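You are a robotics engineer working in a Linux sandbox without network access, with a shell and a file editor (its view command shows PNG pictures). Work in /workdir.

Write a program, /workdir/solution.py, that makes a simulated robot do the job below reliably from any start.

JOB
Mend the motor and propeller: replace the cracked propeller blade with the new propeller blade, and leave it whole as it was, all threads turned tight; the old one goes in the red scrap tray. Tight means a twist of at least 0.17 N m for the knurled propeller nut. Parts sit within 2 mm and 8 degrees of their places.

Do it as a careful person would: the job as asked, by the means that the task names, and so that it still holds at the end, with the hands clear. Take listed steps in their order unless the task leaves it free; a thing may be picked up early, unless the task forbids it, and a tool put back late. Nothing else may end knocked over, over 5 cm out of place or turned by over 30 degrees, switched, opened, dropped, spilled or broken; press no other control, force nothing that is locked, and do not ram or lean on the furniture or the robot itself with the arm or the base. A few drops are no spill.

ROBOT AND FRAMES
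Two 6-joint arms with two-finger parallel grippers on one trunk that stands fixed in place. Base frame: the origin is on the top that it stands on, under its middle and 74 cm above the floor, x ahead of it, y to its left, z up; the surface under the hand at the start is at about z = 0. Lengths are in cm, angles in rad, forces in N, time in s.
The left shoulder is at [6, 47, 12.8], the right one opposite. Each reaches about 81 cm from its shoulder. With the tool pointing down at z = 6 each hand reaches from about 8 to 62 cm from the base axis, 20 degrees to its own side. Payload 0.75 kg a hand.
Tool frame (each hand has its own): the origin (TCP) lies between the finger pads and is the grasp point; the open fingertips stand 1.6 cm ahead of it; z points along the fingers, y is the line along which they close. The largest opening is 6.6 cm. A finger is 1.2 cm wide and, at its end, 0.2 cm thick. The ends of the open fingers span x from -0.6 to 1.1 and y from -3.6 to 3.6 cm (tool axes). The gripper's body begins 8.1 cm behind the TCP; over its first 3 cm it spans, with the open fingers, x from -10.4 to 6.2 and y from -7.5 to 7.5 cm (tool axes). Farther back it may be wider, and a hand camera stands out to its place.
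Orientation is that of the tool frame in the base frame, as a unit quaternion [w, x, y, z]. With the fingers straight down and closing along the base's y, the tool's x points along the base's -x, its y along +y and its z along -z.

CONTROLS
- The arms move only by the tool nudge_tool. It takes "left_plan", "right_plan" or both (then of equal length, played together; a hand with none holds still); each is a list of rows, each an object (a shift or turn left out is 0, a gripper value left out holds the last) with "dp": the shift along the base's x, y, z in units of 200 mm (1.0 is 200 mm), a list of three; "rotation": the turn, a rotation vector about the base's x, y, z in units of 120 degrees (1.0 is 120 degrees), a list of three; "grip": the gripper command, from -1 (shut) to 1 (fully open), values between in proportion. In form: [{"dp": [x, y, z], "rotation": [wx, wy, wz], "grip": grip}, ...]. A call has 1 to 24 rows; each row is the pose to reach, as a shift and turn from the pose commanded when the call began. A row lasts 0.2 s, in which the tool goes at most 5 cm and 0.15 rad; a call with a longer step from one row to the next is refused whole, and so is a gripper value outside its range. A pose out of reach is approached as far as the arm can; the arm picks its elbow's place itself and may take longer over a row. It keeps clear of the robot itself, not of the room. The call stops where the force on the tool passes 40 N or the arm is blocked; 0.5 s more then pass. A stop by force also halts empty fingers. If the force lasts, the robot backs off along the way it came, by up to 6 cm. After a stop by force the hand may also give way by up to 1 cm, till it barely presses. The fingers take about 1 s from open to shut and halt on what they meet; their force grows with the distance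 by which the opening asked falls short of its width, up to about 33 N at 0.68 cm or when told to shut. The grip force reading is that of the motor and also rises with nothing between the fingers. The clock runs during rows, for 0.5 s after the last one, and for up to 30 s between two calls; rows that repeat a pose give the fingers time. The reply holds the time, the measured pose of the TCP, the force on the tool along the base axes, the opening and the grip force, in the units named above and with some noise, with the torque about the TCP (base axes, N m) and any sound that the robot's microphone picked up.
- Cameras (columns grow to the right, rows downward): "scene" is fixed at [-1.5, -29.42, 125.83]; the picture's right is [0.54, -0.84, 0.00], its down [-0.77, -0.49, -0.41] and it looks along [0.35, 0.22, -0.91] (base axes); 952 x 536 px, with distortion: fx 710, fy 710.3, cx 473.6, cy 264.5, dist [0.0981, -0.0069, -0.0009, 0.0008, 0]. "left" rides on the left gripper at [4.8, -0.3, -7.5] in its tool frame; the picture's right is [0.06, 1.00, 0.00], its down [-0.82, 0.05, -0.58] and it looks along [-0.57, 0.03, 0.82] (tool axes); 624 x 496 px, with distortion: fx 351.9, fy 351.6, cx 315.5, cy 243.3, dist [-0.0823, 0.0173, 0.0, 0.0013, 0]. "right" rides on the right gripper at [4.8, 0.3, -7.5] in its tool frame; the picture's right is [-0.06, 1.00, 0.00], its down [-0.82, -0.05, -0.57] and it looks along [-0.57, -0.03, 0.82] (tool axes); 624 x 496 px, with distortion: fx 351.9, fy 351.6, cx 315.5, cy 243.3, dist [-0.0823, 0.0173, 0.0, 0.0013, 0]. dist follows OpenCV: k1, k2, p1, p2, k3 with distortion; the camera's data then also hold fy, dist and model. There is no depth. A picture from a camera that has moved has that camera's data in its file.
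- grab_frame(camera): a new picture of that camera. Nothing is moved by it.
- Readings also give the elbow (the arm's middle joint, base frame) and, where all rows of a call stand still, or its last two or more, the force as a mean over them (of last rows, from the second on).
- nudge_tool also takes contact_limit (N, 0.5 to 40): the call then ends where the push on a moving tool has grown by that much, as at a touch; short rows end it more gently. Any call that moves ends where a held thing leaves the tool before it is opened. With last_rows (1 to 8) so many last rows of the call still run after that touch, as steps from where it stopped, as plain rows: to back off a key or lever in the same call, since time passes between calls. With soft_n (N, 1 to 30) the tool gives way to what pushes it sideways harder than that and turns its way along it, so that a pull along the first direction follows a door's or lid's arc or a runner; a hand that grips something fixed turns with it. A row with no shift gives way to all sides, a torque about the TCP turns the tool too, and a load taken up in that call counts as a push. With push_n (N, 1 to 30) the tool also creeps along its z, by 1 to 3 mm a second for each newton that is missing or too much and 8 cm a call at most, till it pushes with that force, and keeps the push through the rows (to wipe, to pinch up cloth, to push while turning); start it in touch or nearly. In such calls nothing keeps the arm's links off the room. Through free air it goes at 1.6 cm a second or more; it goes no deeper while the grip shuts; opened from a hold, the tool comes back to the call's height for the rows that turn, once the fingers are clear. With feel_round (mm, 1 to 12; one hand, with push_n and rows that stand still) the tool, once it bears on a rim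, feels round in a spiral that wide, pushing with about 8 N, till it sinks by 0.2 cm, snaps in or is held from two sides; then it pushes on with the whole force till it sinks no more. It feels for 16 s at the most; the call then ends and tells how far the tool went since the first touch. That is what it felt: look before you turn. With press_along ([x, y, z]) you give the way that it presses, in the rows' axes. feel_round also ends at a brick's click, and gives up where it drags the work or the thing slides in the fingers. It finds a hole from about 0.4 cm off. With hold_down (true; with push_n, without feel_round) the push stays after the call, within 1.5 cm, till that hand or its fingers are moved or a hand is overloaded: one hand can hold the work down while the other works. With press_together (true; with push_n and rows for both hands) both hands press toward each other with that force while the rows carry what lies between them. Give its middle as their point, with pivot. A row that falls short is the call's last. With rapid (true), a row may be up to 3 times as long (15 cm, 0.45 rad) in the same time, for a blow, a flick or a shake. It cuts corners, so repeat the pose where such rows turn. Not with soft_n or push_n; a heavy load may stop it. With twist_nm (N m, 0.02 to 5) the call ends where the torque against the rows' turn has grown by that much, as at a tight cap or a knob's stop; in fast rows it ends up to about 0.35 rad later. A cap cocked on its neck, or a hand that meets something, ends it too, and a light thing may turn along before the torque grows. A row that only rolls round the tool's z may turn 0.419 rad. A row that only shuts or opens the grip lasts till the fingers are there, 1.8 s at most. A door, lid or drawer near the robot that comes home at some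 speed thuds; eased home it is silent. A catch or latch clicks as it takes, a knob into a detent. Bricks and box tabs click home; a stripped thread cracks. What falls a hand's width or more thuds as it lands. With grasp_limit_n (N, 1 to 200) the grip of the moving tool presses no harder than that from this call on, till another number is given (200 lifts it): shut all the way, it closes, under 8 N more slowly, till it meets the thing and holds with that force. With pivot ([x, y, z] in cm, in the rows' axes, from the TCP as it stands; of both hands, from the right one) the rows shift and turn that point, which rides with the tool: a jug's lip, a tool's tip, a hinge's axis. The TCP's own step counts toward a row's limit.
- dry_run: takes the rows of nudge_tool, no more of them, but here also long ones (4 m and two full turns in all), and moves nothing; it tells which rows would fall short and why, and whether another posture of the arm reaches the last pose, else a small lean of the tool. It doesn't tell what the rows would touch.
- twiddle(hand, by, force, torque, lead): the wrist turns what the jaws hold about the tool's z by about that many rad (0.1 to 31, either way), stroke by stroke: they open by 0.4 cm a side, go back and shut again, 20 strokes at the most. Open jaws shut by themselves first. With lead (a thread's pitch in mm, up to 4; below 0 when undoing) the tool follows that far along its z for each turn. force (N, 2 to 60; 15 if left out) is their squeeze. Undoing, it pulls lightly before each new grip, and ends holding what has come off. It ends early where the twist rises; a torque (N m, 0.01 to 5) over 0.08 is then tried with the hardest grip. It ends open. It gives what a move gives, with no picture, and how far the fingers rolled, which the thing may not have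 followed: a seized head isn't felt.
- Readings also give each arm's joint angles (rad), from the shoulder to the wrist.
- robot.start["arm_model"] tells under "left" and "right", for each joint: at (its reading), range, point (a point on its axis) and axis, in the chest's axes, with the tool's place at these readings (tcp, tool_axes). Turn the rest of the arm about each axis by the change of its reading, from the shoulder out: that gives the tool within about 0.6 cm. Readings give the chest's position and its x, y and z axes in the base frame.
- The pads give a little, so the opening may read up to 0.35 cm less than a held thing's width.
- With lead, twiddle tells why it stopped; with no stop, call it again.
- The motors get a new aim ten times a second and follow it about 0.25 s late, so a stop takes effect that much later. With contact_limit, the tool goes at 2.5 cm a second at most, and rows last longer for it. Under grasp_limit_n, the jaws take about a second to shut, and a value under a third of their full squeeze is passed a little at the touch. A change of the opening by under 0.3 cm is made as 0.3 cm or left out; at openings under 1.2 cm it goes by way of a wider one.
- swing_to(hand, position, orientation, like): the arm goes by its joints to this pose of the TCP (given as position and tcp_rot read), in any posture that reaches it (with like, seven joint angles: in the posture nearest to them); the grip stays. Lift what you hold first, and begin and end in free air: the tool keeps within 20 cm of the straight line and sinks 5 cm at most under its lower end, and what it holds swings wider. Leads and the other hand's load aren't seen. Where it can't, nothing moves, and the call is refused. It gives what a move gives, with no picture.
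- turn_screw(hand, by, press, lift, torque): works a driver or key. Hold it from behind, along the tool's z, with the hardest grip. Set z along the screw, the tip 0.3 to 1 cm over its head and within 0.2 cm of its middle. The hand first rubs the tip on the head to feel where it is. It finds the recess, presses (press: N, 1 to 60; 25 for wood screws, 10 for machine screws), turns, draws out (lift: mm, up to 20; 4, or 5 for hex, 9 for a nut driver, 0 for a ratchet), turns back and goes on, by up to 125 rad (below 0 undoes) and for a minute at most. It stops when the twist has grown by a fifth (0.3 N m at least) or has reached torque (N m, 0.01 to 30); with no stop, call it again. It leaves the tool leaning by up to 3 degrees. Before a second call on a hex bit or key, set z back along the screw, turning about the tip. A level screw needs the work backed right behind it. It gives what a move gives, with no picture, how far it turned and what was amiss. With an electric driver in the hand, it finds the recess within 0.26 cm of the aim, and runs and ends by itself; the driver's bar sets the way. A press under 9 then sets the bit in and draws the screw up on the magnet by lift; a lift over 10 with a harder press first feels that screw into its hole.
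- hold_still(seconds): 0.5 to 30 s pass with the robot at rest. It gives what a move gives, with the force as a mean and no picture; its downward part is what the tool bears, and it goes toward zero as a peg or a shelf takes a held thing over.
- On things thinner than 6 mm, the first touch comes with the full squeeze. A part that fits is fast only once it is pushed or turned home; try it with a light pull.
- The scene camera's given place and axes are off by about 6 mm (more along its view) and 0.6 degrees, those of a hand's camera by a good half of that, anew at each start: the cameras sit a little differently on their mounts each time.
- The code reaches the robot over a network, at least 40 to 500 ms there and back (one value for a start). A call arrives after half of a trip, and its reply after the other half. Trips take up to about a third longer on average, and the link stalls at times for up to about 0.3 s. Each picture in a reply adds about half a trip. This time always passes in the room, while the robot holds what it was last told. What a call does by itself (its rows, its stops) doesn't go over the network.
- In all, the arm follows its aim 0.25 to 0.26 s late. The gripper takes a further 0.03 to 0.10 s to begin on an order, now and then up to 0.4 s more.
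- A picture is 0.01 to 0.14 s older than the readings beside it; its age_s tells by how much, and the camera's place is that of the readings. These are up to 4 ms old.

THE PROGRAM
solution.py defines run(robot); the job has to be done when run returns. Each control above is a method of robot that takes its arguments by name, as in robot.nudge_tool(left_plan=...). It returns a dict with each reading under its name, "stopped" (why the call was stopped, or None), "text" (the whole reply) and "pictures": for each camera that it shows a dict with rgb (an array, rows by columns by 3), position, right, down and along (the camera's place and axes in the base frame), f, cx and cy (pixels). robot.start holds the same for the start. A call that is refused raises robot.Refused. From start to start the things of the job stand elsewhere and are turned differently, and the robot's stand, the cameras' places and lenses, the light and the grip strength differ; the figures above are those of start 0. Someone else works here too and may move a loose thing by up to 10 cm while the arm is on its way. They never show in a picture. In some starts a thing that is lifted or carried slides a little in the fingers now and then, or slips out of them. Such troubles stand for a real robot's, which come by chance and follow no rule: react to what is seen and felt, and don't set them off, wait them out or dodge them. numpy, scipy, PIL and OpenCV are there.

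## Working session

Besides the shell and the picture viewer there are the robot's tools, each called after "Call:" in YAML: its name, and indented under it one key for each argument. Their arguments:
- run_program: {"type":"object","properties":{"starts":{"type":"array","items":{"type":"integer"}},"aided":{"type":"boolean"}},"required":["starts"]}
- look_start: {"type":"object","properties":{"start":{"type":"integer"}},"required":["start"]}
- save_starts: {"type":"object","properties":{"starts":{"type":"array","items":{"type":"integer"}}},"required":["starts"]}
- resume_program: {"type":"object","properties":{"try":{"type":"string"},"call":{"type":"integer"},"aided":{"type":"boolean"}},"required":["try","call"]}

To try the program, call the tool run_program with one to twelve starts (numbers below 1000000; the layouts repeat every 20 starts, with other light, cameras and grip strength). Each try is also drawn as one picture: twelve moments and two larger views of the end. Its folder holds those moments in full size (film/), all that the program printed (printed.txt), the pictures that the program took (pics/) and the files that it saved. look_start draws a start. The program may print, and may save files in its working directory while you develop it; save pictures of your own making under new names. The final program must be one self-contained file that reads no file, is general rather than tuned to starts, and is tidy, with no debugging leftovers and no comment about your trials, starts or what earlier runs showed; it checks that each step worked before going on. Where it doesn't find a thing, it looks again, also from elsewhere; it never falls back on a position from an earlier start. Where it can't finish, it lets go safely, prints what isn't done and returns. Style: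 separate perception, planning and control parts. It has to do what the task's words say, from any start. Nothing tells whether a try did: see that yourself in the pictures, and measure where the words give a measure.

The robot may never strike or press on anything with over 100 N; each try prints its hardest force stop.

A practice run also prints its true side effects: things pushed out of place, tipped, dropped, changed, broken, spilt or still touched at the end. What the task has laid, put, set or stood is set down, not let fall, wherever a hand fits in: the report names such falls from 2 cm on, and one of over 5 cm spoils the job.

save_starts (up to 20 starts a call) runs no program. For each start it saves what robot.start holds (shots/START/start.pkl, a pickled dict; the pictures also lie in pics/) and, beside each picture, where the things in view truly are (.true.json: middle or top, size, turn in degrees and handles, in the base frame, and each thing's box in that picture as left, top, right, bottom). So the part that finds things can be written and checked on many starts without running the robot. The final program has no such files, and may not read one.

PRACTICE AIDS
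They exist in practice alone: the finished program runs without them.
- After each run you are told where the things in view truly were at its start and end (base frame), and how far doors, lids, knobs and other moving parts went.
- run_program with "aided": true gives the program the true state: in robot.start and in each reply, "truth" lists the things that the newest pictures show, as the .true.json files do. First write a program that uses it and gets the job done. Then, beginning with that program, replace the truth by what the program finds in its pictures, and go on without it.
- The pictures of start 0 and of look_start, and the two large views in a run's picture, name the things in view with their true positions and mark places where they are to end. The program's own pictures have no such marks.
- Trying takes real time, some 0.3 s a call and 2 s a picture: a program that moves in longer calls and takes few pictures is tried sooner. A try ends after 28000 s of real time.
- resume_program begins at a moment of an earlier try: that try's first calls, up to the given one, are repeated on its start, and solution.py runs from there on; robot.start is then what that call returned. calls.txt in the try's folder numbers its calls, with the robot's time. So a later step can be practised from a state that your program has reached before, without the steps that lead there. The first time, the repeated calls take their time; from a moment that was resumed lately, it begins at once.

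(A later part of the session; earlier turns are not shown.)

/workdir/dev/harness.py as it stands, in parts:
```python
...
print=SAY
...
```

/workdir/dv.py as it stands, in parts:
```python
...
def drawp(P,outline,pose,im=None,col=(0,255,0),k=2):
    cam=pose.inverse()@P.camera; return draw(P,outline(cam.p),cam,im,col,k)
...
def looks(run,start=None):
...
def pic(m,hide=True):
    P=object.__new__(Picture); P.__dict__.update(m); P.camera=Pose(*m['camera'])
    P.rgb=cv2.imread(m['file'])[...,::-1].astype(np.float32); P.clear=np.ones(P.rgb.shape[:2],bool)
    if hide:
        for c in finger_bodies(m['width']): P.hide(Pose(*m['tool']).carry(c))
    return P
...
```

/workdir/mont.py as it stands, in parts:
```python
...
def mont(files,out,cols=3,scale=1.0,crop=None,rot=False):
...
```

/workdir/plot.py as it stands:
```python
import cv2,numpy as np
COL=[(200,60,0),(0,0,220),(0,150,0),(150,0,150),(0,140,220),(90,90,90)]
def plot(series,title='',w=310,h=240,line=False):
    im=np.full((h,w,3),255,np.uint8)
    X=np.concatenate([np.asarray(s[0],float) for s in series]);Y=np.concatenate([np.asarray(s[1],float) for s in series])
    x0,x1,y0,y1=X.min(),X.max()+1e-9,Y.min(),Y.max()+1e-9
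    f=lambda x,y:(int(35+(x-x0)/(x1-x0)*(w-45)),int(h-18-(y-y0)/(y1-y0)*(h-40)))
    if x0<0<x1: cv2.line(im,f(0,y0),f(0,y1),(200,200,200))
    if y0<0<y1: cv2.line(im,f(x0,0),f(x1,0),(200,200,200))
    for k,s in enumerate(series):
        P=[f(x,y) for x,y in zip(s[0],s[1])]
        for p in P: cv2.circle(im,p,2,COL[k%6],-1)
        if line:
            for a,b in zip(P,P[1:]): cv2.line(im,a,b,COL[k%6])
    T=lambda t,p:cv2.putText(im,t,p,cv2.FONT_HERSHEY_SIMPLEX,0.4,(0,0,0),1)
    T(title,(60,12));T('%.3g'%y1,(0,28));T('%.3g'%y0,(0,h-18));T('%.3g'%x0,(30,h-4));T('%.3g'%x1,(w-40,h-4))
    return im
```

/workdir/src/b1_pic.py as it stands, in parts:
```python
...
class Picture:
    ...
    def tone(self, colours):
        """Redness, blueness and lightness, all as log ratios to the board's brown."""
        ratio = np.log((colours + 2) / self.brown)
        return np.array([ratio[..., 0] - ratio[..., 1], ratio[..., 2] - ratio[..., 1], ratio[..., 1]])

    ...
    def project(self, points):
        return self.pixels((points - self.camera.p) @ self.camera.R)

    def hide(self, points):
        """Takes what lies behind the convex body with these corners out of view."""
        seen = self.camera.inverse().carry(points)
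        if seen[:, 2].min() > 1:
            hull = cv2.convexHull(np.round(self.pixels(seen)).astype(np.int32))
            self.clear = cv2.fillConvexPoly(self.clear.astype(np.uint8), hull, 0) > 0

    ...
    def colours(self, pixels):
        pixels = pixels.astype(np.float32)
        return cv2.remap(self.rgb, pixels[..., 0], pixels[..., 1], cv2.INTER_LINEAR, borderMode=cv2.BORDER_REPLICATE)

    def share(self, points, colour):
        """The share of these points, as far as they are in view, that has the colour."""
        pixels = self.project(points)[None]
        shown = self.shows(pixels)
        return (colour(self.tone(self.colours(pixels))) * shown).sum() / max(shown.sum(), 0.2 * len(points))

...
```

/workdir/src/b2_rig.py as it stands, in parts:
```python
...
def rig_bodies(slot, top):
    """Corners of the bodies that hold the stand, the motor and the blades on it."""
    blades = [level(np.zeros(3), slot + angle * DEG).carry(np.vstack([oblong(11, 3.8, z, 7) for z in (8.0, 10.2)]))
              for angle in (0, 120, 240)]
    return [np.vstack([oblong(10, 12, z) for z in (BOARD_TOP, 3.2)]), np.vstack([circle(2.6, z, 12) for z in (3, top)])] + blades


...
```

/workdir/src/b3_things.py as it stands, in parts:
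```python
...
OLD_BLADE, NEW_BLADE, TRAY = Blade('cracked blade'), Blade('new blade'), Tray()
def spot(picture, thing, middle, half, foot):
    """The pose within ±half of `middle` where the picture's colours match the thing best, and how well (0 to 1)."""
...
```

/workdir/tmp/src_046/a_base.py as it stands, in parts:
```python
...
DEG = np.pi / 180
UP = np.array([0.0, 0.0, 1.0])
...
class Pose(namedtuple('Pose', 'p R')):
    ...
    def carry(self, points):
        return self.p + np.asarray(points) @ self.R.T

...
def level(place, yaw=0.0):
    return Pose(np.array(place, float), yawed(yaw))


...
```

View /workdir/tmp/m.png

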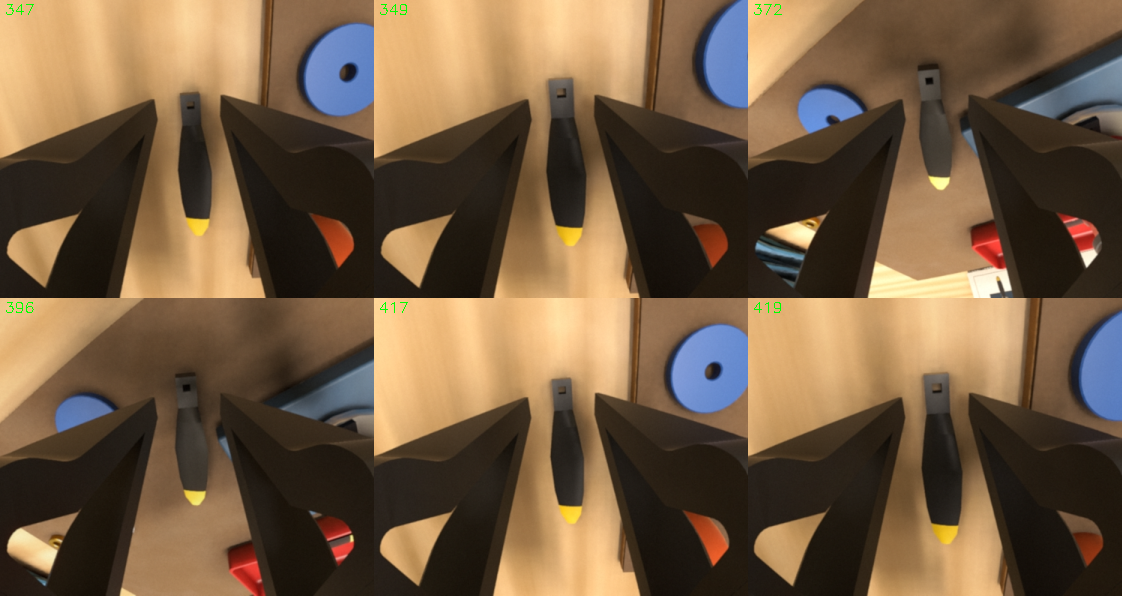

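```bash
cd /workdir && cp -r src tmp/src_048 && cat > an21.py <<'E'
exec(open('/workdir/dv.py').read())
ims=[]
for run,s,n,p,y in (('048',5,372,[-8.4,-5.9,2.07],-28),('048',5,396,[-8.4,-5.9,2.07],-28)):
    P=pic(looks(run,s)[n]); 
    for c in rig_bodies(-1.05,13.1): P.hide(c)
    print(spot(P,NEW_BLADE,np.array(p),3,1.2)[0],[P.share(level(p,y*DEG).carry(m)-0.4*UP,c) for m,c in NEW_BLADE.marks],P.brown, P.tone(P.colours(P.project(level(p,y*DEG).carry([[9.6,0,-0.6]]))[None])).ravel(),P.colours(P.project(level(p,y*DEG).carry([[9.6,0,-0.6]]))[None]))
    P.rgb[~P.clear]=P.rgb[~P.clear]*0.7+[0,0,60]
    ims.append(drawp(P,NEW_BLADE.outline,level(p,y*DEG),k=1))
mont(ims,'tmp/m.png',2)
E
python3 an21.py
```

```text
0.3035636 [np.float64(0.9408132235209147), np.float64(0.0), np.float64(1.0)] [105.47  79.68  56.14] [-0.28 -0.07  1.17] [[[254.89 254.69 166.79]]]
0.93470806 [np.float64(0.9375), np.float64(0.9275624752044678), np.float64(1.0)] [103.62  77.91  54.9 ] [-0.2  -0.52  1.06] [[[242.64 222.28  91.97]]]
```

View /workdir/tmp/m.png

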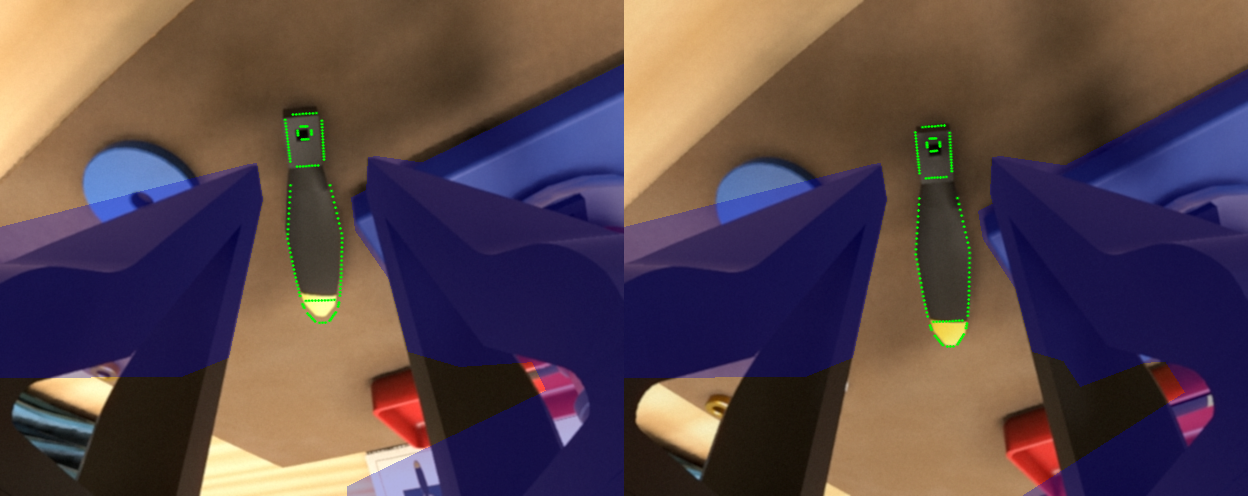

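```bash
cd /workdir && ls && wc -l src/*.py && cat mk.sh && cat body.py && cat dev/harness.py
```

```text
an1.py
an10.py
an11.py
an12.py
an13.py
an14.py
an15.py
an16.py
an17.py
an18.py
an19.py
an2.py
an20.py
an21.py
an22.py
an23.py
an3.py
an4.py
an5.py
an6.py
an7.py
an8.py
an9.py
body.py
cl.py
cq.py
dev
dev.py
dev1.py
dev2.py
dv.py
ed.py
ex.py
fing.py
fz.py
kin0.py
lib0.py
mk.sh
mont.py
pics
plot.py
runs
sh.py
shots
solution.py
src
src_old
start0
tau.py
tmp
tr.py
trm.py
v.py
vis0.py
vis1.py
  107 src/a_base.py
   25 src/a_dims.py
  234 src/b1_pic.py
  102 src/b2_rig.py
  207 src/b3_things.py
  138 src/b4_plan.py
  319 src/c_arm.py
  121 src/d_bench.py
  516 src/e_job.py
   11 src/f_run.py
 1780 total
#!/bin/bash
# mk.sh [run_dir checkpoint]
( cat src/[a-z]*.py dev/harness.py; if [ -n "$1" ]; then echo "STATE='$(base64 -w0 runs/$1*/cp_$2.pkl)'"; fi; cat body.py ) > solution.py && python3 -c "import solution"
def run(robot):
    drive(robot,99,lambda job,k: truth(job,'ller blade','propeller hub','bell') if k in (2,9,11,13,16,21) else None)


import pickle,base64,sys,traceback,time,builtins
np.set_printoptions(suppress=True,linewidth=220,precision=2)
def ypr(R): return Rotation.from_matrix(R).as_euler('ZYX',degrees=True).round(1)
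def LOG(*a,**k):
    with open('log.txt','a') as f: builtins.print(*[np.round(x,2) if isinstance(x,(float,np.floating)) else x for x in a],file=f,**k)
def SAY(*a): LOG(*a); builtins.print(*a)
print=SAY
class Proxy:
    def __init__(s,robot,n=0): s._r=robot; s.n=n; s.start=robot.start; s.Refused=robot.Refused; s.last=robot.start; s.truth=robot.start.get('truth'); s.t=0; s.pics=0
    def __getattr__(s,k):
        f=getattr(s._r,k)
        def g(**kw):
            s.n+=1; r=f(**kw)
            if r.get('truth'): s.truth=r['truth']
            if 't' in r: s.last=r; s.t=r['t']
            if k=='grab_frame': s.pics+=1
            else:
                with open('calls.pkl','ab') as fl: pickle.dump((s.n,k,{a:b for a,b in kw.items() if not a.endswith('plan')},{a:b for a,b in r.items() if a not in('text','pictures','truth')}),fl)
            if r.get('stopped'): (LOG if 'torque' in r['stopped'] else SAY)('  STOP',s.n,r['stopped'][:80])
            if r.get('heard'): (LOG if r['heard'] in('pop','snap') else SAY)('  HEARD',s.n,r['heard'])
            ex=[l for l in r['text'].split('\n') if not l.startswith(('left','right','chest','t:','truth','taken','heard','stops so')) and l.strip()]
            if ex and not r.get('stopped'): LOG('  TEXT',s.n,'|'.join(ex)[:300])
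            return r
        return g
    def __reduce__(s): return (type(None),())
def truth(job,*keys,out=LOG):
    T=job.right.robot.truth or []; ax=getattr(job,'true_axis',np.zeros(3)); o=''
    for t in T:
        if "centre" in t and any(k in t["name"] for k in keys): o+=f" | {t['name'].replace('propeller ','')[-7:]} {np.array(t['centre'])-ax} y{t.get('yaw'):.0f} t{t.get('tilt')}"
    if T: out('   T',o)
def _wrap(cls,name,after):
    f=getattr(cls,name); static=isinstance(cls.__dict__[name],staticmethod)
    def g(*a,**k):
        r=f(*a,**k); after(r,*a,**k); return r
    setattr(cls,name,staticmethod(g) if static else g)
_look=Hand.look
def _look2(h,*a,**k):
    q=h.q.copy(); p=h.pose.p; P=_look(h,*a,**k)
    d={k:v for k,v in P.__dict__.items() if k not in('rgb','clear','camera')}
    d.update(camera=tuple(P.camera),tool=tuple(h.pose),width=h.width,truth=h.robot.truth,n=h.robot.n,k=h.robot.pics,side=h.side,creep=h.chain.pose(h.q).p-h.chain.pose(q).p,jump=h.pose.p-p,held=h.held and tuple(h.held),thing=h.thing and h.thing.name)
    with open('looks.pkl','ab') as f: pickle.dump(d,f)
    if np.linalg.norm(d['jump'])>0.5: LOG('  ',h.robot.n,'jump',d['jump'],P.agreeing)
    return P
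Hand.look=_look2
_wrap(Arm,'grip',lambda r,h,w: w==0 and LOG('  ',h.robot.n,'grip',h.side[0],h.width))
_wrap(Arm,'ease',lambda r,h,p,*a,**k: LOG('  ',h.robot.n,'ease',r,'err',h.pose.p-p,'push',h.push,'thing' if h.thing else 'pinch',h.carried.p if h.thing else h.pinch))
_wrap(Arm,'anchor',lambda r,h: h.robot.n>6 and SAY('  ',h.robot.n,'ANCHOR',h.side))
_wrap(Arm,'settle',lambda r,h,p,*a,**k: np.linalg.norm(h.pose.p-p.p)<0.3 or LOG('  ',h.robot.n,'UNSETTLED',h.pose.p-p.p,h.force))
_wrap(Arm,'roll',lambda r,h,a,**k: a==0.1 and LOG('  ',h.robot.n,'twist',h.q[5],h.moment[2]))
_wrap(Arm,'bear_down',lambda r,h,f: LOG('  ',h.robot.n,'bear',f,h.force))
_wrap(Bench,'see',lambda r,j,h,t,g,half: LOG('  ',h.robot.n,'see',t.name,half,r and (r.p,round(np.degrees(r.yaw)))))
_wrap(Bench,'feel_floor',lambda r,h,t,p,tool: LOG('  ',h.robot.n,'floor',r.p-p.p))
_wrap(Job,'find_on_motor',lambda r,j,t,z: LOG('  ',j.right.robot.n,'on motor',t.name,r and r.p))
_wrap(Job,'find_hub',lambda r,j,P: LOG('  ',j.right.robot.n,'hub',j.hub.p,np.degrees(j.hub.yaw)))
_wrap(Job,'check_held',lambda r,j,P: LOG('  ',j.right.robot.n,'held',j.right.held.p,ypr(j.right.carried.R),'shaft',j.shaft))
_wrap(Job,'look_down',lambda r,j,*a: LOG('  ',j.right.robot.n,'blades',np.degrees(r)))
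_wrap(Job,'screw_on',lambda r,j: LOG('   nut turn',j.nut_turn))
def _things(): return {t.name:t for t in globals().values() if isinstance(t,(Disc,Blade,Tray))}
def _pack(o):
    if isinstance(o,(Hand,Chain,Job,Layout)): return ('obj',type(o).__name__,{k:_pack(v) for k,v in o.__dict__.items() if k not in('robot','other')})
    if isinstance(o,(Disc,Blade,Tray)): return ('part',o.name)
    if isinstance(o,Pose): return ('pose',tuple(o))
    if type(o) is dict: return ('dict',[(_pack(k),_pack(v)) for k,v in o.items()])
    return ('raw',o)
def _unpack(d,robot):
    if d[0]=='raw': return d[1]
    if d[0]=='pose': return Pose(*d[1])
    if d[0]=='part': return _things()[d[1]]
    if d[0]=='dict': return {_unpack(k,robot):_unpack(v,robot) for k,v in d[1]}
    o=object.__new__(globals()[d[1]]); o.__dict__.update({k:_unpack(v,robot) for k,v in d[2].items()}); o.robot=robot; return o
def checkpoint(job,k):
    pickle.dump((job.right.robot.n,k,_pack(job)),open(f'cp_{k}.pkl','wb'))
def begin(robot):
    if 'STATE' in globals() and robot.start['t']>0:
        n,k,d=pickle.loads(base64.b64decode(STATE)); job=_unpack(d,Proxy(robot,n)); job.left.other,job.right.other=job.right,job.left; return job,k
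    job=Job(Proxy(robot))
    for t in robot.start.get('truth') or []:
        if t['name']=='motor stand': job.true_axis=np.r_[t['centre'][:2],0]
    return job,0
def drive(robot,stop=99,after=None):
    job,first=begin(robot); r=job.right.robot
    for k,(name,step) in enumerate(job.steps()):
        if k<first or k>=stop: continue
        checkpoint(job,k); LOG(f'[{k}] {name} #{r.n} t{r.t:.0f} p{r.pics}')
        try: job.attempt(step)
        except Exception as e:
            SAY('FAILED',k,r.n,repr(e),'|'.join(f'{f.name}:{f.lineno}' for f in traceback.extract_tb(e.__traceback__))); return job
        if after: after(job,k)
    checkpoint(job,min(stop,len(job.steps()))); SAY(f'END #{r.n} t{r.t:.0f} p{r.pics}')
    return job
```

```bash
cd /workdir && cat src/a_base.py src/a_dims.py src/b1_pic.py src/b2_rig.py
```

```text
"""Replaces the cracked blade of a model propeller.

The right hand takes the propeller apart and builds it up again; the left hand
holds the motor bell against pulling and twisting and fetches the new blade.
All places are found with the hand cameras and are given in the rig frame: its
origin lies on the table under the motor's axis, its axes run along the board.
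Lengths are in cm, angles in rad, forces in N.
"""
from collections import namedtuple
from itertools import islice

import cv2
import numpy as np
from scipy.spatial.transform import Rotation

# ---------------------------------------------------------------------------
# Geometry
# ---------------------------------------------------------------------------
DEG = np.pi / 180
UP = np.array([0.0, 0.0, 1.0])


def turn(vector):
    return Rotation.from_rotvec(vector).as_matrix()


def turn_of(matrix):
    return Rotation.from_matrix(matrix).as_rotvec()


def yawed(angle):
    return turn([0, 0, angle])


def heading(angle):
    return np.array([np.cos(angle), np.sin(angle), 0.0])


def bearing(vector):
    return np.arctan2(vector[1], vector[0])


def wrapped(angle):
    return (angle + np.pi) % (2 * np.pi) - np.pi


def unit(vector):
    return vector / (np.linalg.norm(vector, axis=-1, keepdims=True) + 1e-12)


def at_height(place, z):
    return np.array([place[0], place[1], z])


def ramp(value, zero, one):
    """0 at `zero`, 1 at `one`, level beyond."""
    return np.clip((value - zero) / (one - zero), 0, 1)


def tool_facing(yaw, dip=90 * DEG):
    """Tool axes with the fingers pointing `dip` below the bearing `yaw`."""
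    return yawed(yaw) @ turn([0, dip - np.pi / 2, 0]) @ np.diag([-1.0, 1.0, -1.0])


class Pose(namedtuple('Pose', 'p R')):
    """A place and axes."""

    def __matmul__(self, other):
        return Pose(self.p + self.R @ other.p, self.R @ other.R)

    def inverse(self):
        return Pose(-self.R.T @ self.p, self.R.T)

    def shifted(self, shift):
        return Pose(self.p + shift, self.R)

    def carry(self, points):
        return self.p + np.asarray(points) @ self.R.T

    @property
    def yaw(self):
        return bearing(self.R[:, 0])


def level(place, yaw=0.0):
    return Pose(np.array(place, float), yawed(yaw))


def between(start, end, length, angle):
    """Poses that lead straight from start to end in steps no longer than this length and angle."""
    shift, spin = end.p - start.p, turn_of(end.R @ start.R.T)
    count = int(max(np.linalg.norm(shift) / length, np.linalg.norm(spin) / angle)) + 1
    return [Pose(start.p + shift * k / count, turn(spin * k / count) @ start.R) for k in range(1, count + 1)]


class Unfinished(Exception):
    """A step of the job cannot be done."""


class NoRoom(Unfinished):
    """A hand cannot get to where it is needed."""


class Mishap(Exception):
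    """A step of the job has gone wrong and is worth another try."""


# ---------------------------------------------------------------------------
# Dimensions
# ---------------------------------------------------------------------------
FINGER = np.array([[-1.574, 0.403, -2.5], [-0.101, -0.017, 1.472], [0.875, 0.032, 1.602], [1.551, 1.775, -2.0]])
PINCH = np.array([0.33, 0.0, 1.55])     # the middle between the fingertips, in the tool frame
CORNER = FINGER[2] * [1, 0, 1]          # the same for their corners on the camera's side
OPEN = 6.6
BOARD = (-13.0, 21.0, 28.0)             # near edge, far edge, half width
BOARD_TOP = 1.2
BELL_WIDTH, SHAFT_WIDTH = 4.1, 0.7      # as the fingers read them
HUB_TOP = 9.8
SHAFT_TOP = 13.0
PIN = 1.36                              # a blade pin's distance from the axis
THREAD_LEAD = 0.15 / (2 * np.pi)        # cm a radian
THREAD_TURN = 38.0                      # how far the nut turns from the shaft's end to its seat
STROKE = 5.2                            # how far the wrist turns the nut at a time
TIGHT = 0.31                            # N m at the wrist: the nut's 0.17 with room for friction and noise
PROBES = (0, 0, 0.08, -0.08, 0.16, -0.16)   # shifts along the line of sight at which a fit is tried


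def pinching(point, R):
    """The tool's pose with the middle between the fingertips at `point`."""
    return Pose(point - R @ PINCH, R)


# ---------------------------------------------------------------------------
# Perception: pictures, colours and edges
# ---------------------------------------------------------------------------
class Picture:
    """A picture with its lens and the camera's pose."""

    def __init__(self, shot):
        self.rgb = shot['rgb'].astype(np.float32)
        self.focal = np.array([shot['f'], shot.get('fy', shot['f'])])
        self.centre = np.array([shot['cx'], shot['cy']])
        self.dist = np.array(shot.get('dist', np.zeros(5)), float)
        axes = Rotation.from_matrix(np.array([shot['right'], shot['down'], shot['along']]).T).as_matrix()
        self.camera = Pose(np.array(shot['position'], float), axes)
        smooth = cv2.GaussianBlur(self.rgb, (0, 0), 0.8) + 2
        red, blue = np.log(smooth[..., 0] / smooth[..., 1]), np.log(smooth[..., 2] / smooth[..., 1])
        brown = (abs(red - 0.265) < 0.185) & (abs(blue + 0.275) < 0.175) & (abs(smooth.max(2) - 112) < 53)
        self.clear = np.ones(self.rgb.shape[:2], bool)
        self.brown = np.median(smooth[brown], 0) if brown.sum() > 500 else np.array([120.0, 96.0, 72.0])

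    def tone(self, colours):
        """Redness, blueness and lightness, all as log ratios to the board's brown."""
        ratio = np.log((colours + 2) / self.brown)
        return np.array([ratio[..., 0] - ratio[..., 1], ratio[..., 2] - ratio[..., 1], ratio[..., 1]])

    def pixels(self, seen):
        """Pixels of points that are given in the camera's axes."""
        depth = np.maximum(seen[..., 2], 1e-3)
        x, y = seen[..., 0] / depth, seen[..., 1] / depth
        k1, k2, p1, p2, k3 = self.dist
        r2 = np.minimum(x * x + y * y, 2.0)
        gain = 1 + r2 * (k1 + r2 * (k2 + r2 * k3))
        return np.stack([x * gain + 2 * p1 * x * y + p2 * (r2 + 2 * x * x),
                         y * gain + 2 * p2 * x * y + p1 * (r2 + 2 * y * y)], -1) * self.focal + self.centre

    def project(self, points):
        return self.pixels((points - self.camera.p) @ self.camera.R)

    def hide(self, points):
        """Takes what lies behind the convex body with these corners out of view."""
        seen = self.camera.inverse().carry(points)
        if seen[:, 2].min() > 1:
            hull = cv2.convexHull(np.round(self.pixels(seen)).astype(np.int32))
            self.clear = cv2.fillConvexPoly(self.clear.astype(np.uint8), hull, 0) > 0

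    def shows(self, pixels, margin=2):
        size = np.array(self.rgb.shape[1::-1]) - 1
        column, row = np.moveaxis(np.clip(pixels + 0.5, 0, size).astype(int), -1, 0)
        return np.all((pixels > margin) & (pixels < size - margin), -1) & self.clear[row, column]

    def colours(self, pixels):
        pixels = pixels.astype(np.float32)
        return cv2.remap(self.rgb, pixels[..., 0], pixels[..., 1], cv2.INTER_LINEAR, borderMode=cv2.BORDER_REPLICATE)

    def share(self, points, colour):
        """The share of these points, as far as they are in view, that has the colour."""
        pixels = self.project(points)[None]
        shown = self.shows(pixels)
        return (colour(self.tone(self.colours(pixels))) * shown).sum() / max(shown.sum(), 0.2 * len(points))

    def plan_view(self, middle, half, cell):
        """A level square round `middle` as the picture shows it: its points, their tones and which are in view."""
        steps = np.arange(-half, half + cell / 2, cell)
        points = middle + np.stack(np.meshgrid(steps, steps, [0.0]), -1)[:, :, 0]
        pixels = self.project(points)
        return points, self.tone(self.colours(pixels)), self.shows(pixels)

    def seek(self, pixels, normals, reach, test):
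        """Along each outward normal, the distance to the edge that `test` likes best, and how much it does."""
        steps = np.arange(-np.ceil(reach) - 4, np.ceil(reach) + 5)
        line = pixels[:, None] + normals[:, None] * steps[:, None]
        beside = normals[:, None, ::-1] * [1, -1]
        profile = sum(self.colours(line + k * beside) for k in (-1, 0, 1)) / 3
        sums, at = np.cumsum(np.pad(profile, ((0, 0), (1, 0), (0, 0))), 1), np.arange(4, len(steps) - 4)
        inner, outer = (sums[:, at] - sums[:, at - 3]) / 3, (sums[:, at + 4] - sums[:, at + 1]) / 3
        liking = test(self.tone(inner), self.tone(outer)) * self.shows(line[:, at], 4)
        contrast = np.linalg.norm(np.log((inner + 10) / (outer + 10)), axis=2)
        best = np.argmax(liking * contrast ** 0.5 * (1 - 0.3 * (steps[at] / (reach + 1)) ** 2), 1)
        offset = steps[at][best]
        for _ in range(2):
            near = self.colours(pixels[:, None] + normals[:, None] * (offset[:, None] + np.arange(-3.5, 3.6, 0.5))[..., None])
            inner, outer = near[:, :3].mean(1), near[:, -3:].mean(1)
            share = ((near[:, 3:-3].mean(1) - outer) * (inner - outer)).sum(1) / (((inner - outer) ** 2).sum(1) + 1e-3)
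            offset = offset + np.clip((share - 0.5) * 4.5, -1.5, 1.5)
        return offset, liking[np.arange(len(pixels)), best]


def is_bare(tone):
    """Board or table."""
    return ramp(np.hypot(tone[0], tone[1]), 0.22, 0.14) * ramp(tone[2], -0.9, -0.65)


def is_board(tone):
    return is_bare(tone) * ramp(tone[2], 0.6, 0.45)


def is_blue(tone):
    return ramp(tone[1] - tone[0], 0.5, 0.75)


def is_grey(tone):
    return ramp(tone[1] - tone[0], 0.1, 0.22) * ramp(tone[1] - tone[0], 0.8, 0.6)


def is_white(tone):
    return is_grey(tone) * ramp(tone[2], -0.1, 0.25)


def is_steel(tone):
    return np.maximum(is_grey(tone), ramp(tone[2], 0.3, 0.6) * ramp(np.hypot(tone[0], tone[1]), 0.5, 0.4))


def is_orange(tone):
    return ramp(tone[0], 0.25, 0.45) * ramp(tone[0] + tone[1], 0.6, 0.4)


def is_red(tone):
    return ramp(tone[0], 0.25, 0.4) * ramp(tone[0] + tone[1], 0.35, 0.55)


def is_floor(tone):
    """Board, table or tray."""
    return np.maximum(is_bare(tone), is_red(tone))


def is_brass(tone):
    return ramp(tone[1], -0.2, -0.4) * ramp(tone[0], 0.4, 0.25)


def is_yellow(tone):
    return ramp(tone[1], -0.15, -0.4) * ramp(tone[0], 0.25, 0.1) * ramp(tone[2], 0.0, 0.25)


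def edge_of(colour):
    return lambda inner, outer: colour(inner) * (1 - colour(outer))


def any_edge(inner, outer):
    return ramp(np.linalg.norm(inner - outer, axis=0), 0.04, 0.2)


def darker_edge(inner, outer):
    return ramp(outer[2] - inner[2], 0.05, 0.3)


def lighter_edge(inner, outer):
    return darker_edge(outer, inner)


def red_edge(inner, outer):
    return is_red(inner) * ramp(inner[0] + inner[2] - outer[0] - outer[2], 0.2, 0.6)


def board_edge(inner, outer):
    return is_board(inner) * ramp(outer[2] - inner[2], 0.15, 0.28) * ramp(np.hypot(*(outer - inner)[:2]), 0.2, 0.13)


def stand_edge(inner, outer):
    return is_blue(inner) * is_board(outer)


def finger_edge(inner, outer):
    return ramp(inner[2], -0.35, -0.6) * ramp(outer[2] - inner[2], 0.25, 0.5)


def along(corners, spacing, spare=0.0):
    """Points and directions along a line of corners that runs anticlockwise as the camera sees it."""
    corners = np.asarray(corners, float)
    sides = np.diff(corners, axis=0)
    ends = np.r_[0, np.cumsum(np.linalg.norm(sides, axis=1))]
    at = np.arange(spacing / 2, ends[-1], spacing)
    side = np.searchsorted(ends, at, 'right') - 1
    keep = (at - ends[side] >= spare) & (ends[side + 1] - at >= spare)
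    return (corners[side] + unit(sides)[side] * (at - ends[side])[:, None])[keep], unit(sides)[side][keep]


def oblong(length, width, z, x=0.0):
    return np.array([[x + i * length / 2, j * width / 2, z] for i, j in ((-1, -1), (1, -1), (1, 1), (-1, 1), (-1, -1))])


def circle(radius, z, count=48):
    angles = np.linspace(0, 2 * np.pi, count + 1)
    return np.c_[radius * np.cos(angles), radius * np.sin(angles), np.full(count + 1, z)]


def silhouette(profile, eye, spacing):
    """The outline of a convex turned body, given as (radius, z) pairs, as it looks from `eye`."""
    cloud = np.vstack([circle(radius, z, 72)[:-1] for radius, z in profile])
    ahead = unit(cloud.mean(0) - eye)
    right = unit(np.cross(ahead, [0.6, 0.8, 0.01]) if abs(ahead[2]) > 0.7 else np.cross(ahead, UP))
    flat = (cloud - eye) @ np.array([right, np.cross(right, ahead)]).T / ((cloud - eye) @ ahead)[:, None]
    hull = cv2.convexHull(flat.astype(np.float32), returnPoints=False)[:, 0]
    return along(cloud[np.r_[hull, hull[0]]], spacing)


def fit_outline(picture, outline, camera, unknowns, reaches):
    """Lays a model's outline on the picture's edges.

    camera(x) is the camera's pose in the model's frame, with x in standard deviations from what is
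    expected; outline(eye) lists the edges as (points, directions, test).
    Returns x, its covariance and, for each edge, the share of its points in view that agree with the picture.
    """
    x, spread = np.zeros(unknowns), np.eye(unknowns)
    for reach in reaches:
        eye, axes = camera(x)
        found, counts = [], []
        for index, (points, directions, test) in enumerate(outline(eye)):
            seen = (points - eye) @ axes
            pixels = picture.pixels(seen)
            normals = unit(picture.pixels(seen + 1e-3 * directions @ axes) - pixels)[:, ::-1] * [-1, 1]
            use = (seen[:, 2] > 2) & picture.shows(pixels, 4 - reach / 2)
            counts.append(use.sum())
            if use.any():
                offset, liking = picture.seek(pixels[use], normals[use], reach, test)
                edge = pixels[use] + normals[use] * offset[:, None]
                found.append(np.c_[points[use], edge, normals[use], np.full(len(edge), index)][liking > 0.3])
        found = np.vstack(found + [np.zeros((0, 8))])
        if len(found) < 8:
            return np.zeros(unknowns), np.eye(unknowns), np.zeros(len(counts))

        def misfit(x):
            eye, axes = camera(x)
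            return ((picture.pixels((found[:, :3] - eye) @ axes) - found[:, 3:5]) * found[:, 5:7]).sum(1)

        scale = reach / 6
        for _ in range(5):
            error = misfit(x)
            slope = np.array([misfit(x + 1e-3 * step) - error for step in np.eye(unknowns)]).T / 1e-3
            weight = 1 / (1 + (error / scale) ** 2) / (2 * scale) ** 2
            spread = np.linalg.inv(slope.T @ (weight[:, None] * slope) + np.eye(unknowns))
            x = x - spread @ (slope.T @ (weight * error) + x)
    agreeing = np.bincount(found[abs(misfit(x)) < 1.0, 7].astype(int), minlength=len(counts))
    return x, spread, agreeing / np.maximum(counts, 1)


# ---------------------------------------------------------------------------
# Perception: the hand cameras and the rig
# ---------------------------------------------------------------------------
def given_mount(side):
    """The hand camera's pose in the tool frame as the robot gives it."""
    sign = 1 if side == 'left' else -1
    ahead = unit(np.array([-0.574, 0.035 * sign, 0.818]))
    right = unit(np.cross(np.cross(ahead, [0.06 * sign, 0.998, 0.0]), ahead))
    return Pose(np.array([4.8, -0.3 * sign, -7.5]), np.array([right, np.cross(ahead, right), ahead]).T)


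def find_mount(picture, side, width):
    """The camera's true seat on the hand, from the outline of the open fingers."""
    edges = []
    for sign in (1, -1):
        points, directions = along(FINGER * [1, sign, 1] + [0, sign * width / 2, 0], 0.15, 0.2)
        use = points[:, 2] > np.where(points[:, 0] > 0.5, -0.9, -2.1)
        edges.append((points[use], -sign * directions[use], finger_edge))
    place, axes = given_mount(side)
    camera = lambda x: Pose(place + 0.3 * x[:3], turn(0.25 * DEG * x[3:]) @ axes)
    x, _, agreeing = fit_outline(picture, lambda eye: edges, camera, 6, (35, 20, 8, 4, 3))
    return camera(x) if agreeing.min() > 0.5 else None


def finger_bodies(width):
    """Corners, in the tool frame, of two bodies that hold all that the camera sees of the fingers."""
    corners = np.vstack([FINGER, FINGER[1:3] + [0, 0.2, 0], [[-1.6, 1.3, -2.9], [1.6, 4.5, -2.5], [-1.5, 6, -3]]])
    return [(corners + [0, width / 2, 0]) * [1, sign, 1] for sign in (1, -1)]


def rig_bodies(slot, top):
    """Corners of the bodies that hold the stand, the motor and the blades on it."""
    blades = [level(np.zeros(3), slot + angle * DEG).carry(np.vstack([oblong(11, 3.8, z, 7) for z in (8.0, 10.2)]))
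              for angle in (0, 120, 240)]
    return [np.vstack([oblong(10, 12, z) for z in (BOARD_TOP, 3.2)]), np.vstack([circle(2.6, z, 12) for z in (3, top)])] + blades


def rig_outline(eye):
    points, directions = along(oblong(9.72, 11.72, 3.17), 0.2, 0.5)
    far = ((eye - points) * np.cross(directions, UP)).sum(1) < -0.3
    return [(*along(oblong(33.92, 56.0, BOARD_TOP, 4.0), 0.7, 0.5), board_edge), (points[far], directions[far], stand_edge)]


def fresh_rig_outline(eye):
    """The rig before any work, with the spinner in its place."""
    points, directions = silhouette(SPINNER.profile, eye - SPINNER.seat * UP, 0.3)
    return rig_outline(eye) + [(points + SPINNER.seat * UP, directions, edge_of(is_orange))]


def bell_outline(eye):
    """The rig with the black band between the motor bell's red rings, as it looks from the side."""
    edges = []
    for z, sense in ((5.3, -1), (7.0, 1)):
        points, directions = along(circle(2.1, z), 0.15)
        near = (unit(points * [1, 1, 0]) * unit((eye - points) * [1, 1, 0])).sum(1) > 0.3
        edges.append((points[near], sense * directions[near], red_edge))
    points, directions = silhouette(((2.1, 5.45), (2.1, 6.85)), eye, 0.1)
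    upright = abs(directions[:, 2]) > 0.9
    return rig_outline(eye) + edges + [(points[upright], directions[upright], darker_edge)]


def ring_mean(values, inner, outer, cell):
    """For each cell of a plan view, the mean of the values in a ring round it."""
    steps = np.arange(-int(outer / cell), int(outer / cell) + 1) * cell
    radius = np.hypot(*np.meshgrid(steps, steps))
    ring = ((radius >= inner) & (radius <= outer)).astype(np.float32)
    return cv2.filter2D(values.astype(np.float32), -1, ring / ring.sum(), borderType=cv2.BORDER_CONSTANT)


def find_rig(picture, middle, half):
    """Roughly where the motor's axis is: an orange spinner above a blue stand."""
    points, tone, shown = picture.plan_view(at_height(middle, 12.5), half, 0.25)
    orange = ring_mean(is_orange(tone) * shown, 0, 2.6, 0.25)
    _, tone, shown = picture.plan_view(at_height(middle, 3.2), half, 0.25)
    score = orange * ramp(ring_mean(is_blue(tone) * shown, 3.0, 5.5, 0.25), 0.0, 0.25)
    return at_height(points.reshape(-1, 3)[score.argmax()], 0) if score.max() > 0.3 else None


def find_blades(picture):
    """The bearings of the rotor's three blades, from their yellow tips, or None."""
    bearings, fan = np.arange(360) * DEG, np.array([heading(angle) for angle in np.arange(360) * DEG])
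    pixels = picture.project(np.linspace(10.6, 11.2, 5)[:, None, None] * fan + 9.4 * UP)
    yellow = (is_yellow(picture.tone(picture.colours(pixels))) * picture.shows(pixels)).mean(0)
    tips = np.convolve(np.tile(yellow.reshape(3, 120).sum(0), 3), np.hanning(9), 'same')[120:240]
    return bearings[tips.argmax()::120] if tips.max() > 3 else None


def find_cracked(picture):
    """The bearing of the rotor blade that shows white cracks, or None."""
    streaks, blades = {}, find_blades(picture)
    if blades is None:
        return None
    for angle in blades:
        foil = np.stack(np.meshgrid(np.arange(3.5, 9.8, 0.04), np.arange(-0.6, 0.6, 0.04), [9.5]), -1)[:, :, 0]
        pixels = picture.project(foil @ yawed(angle).T)
        light = picture.tone(picture.colours(pixels))[2].astype(np.float32)
        thin = cv2.morphologyEx(light, cv2.MORPH_TOPHAT, np.ones((1, 13)))
        streaks[wrapped(angle)] = ((thin > 0.25) * picture.shows(pixels)).mean()
    cracked, other = sorted(streaks, key=streaks.get, reverse=True)[:2]
    return cracked if streaks[cracked] > max(0.05, 1.6 * streaks[other]) else None
```

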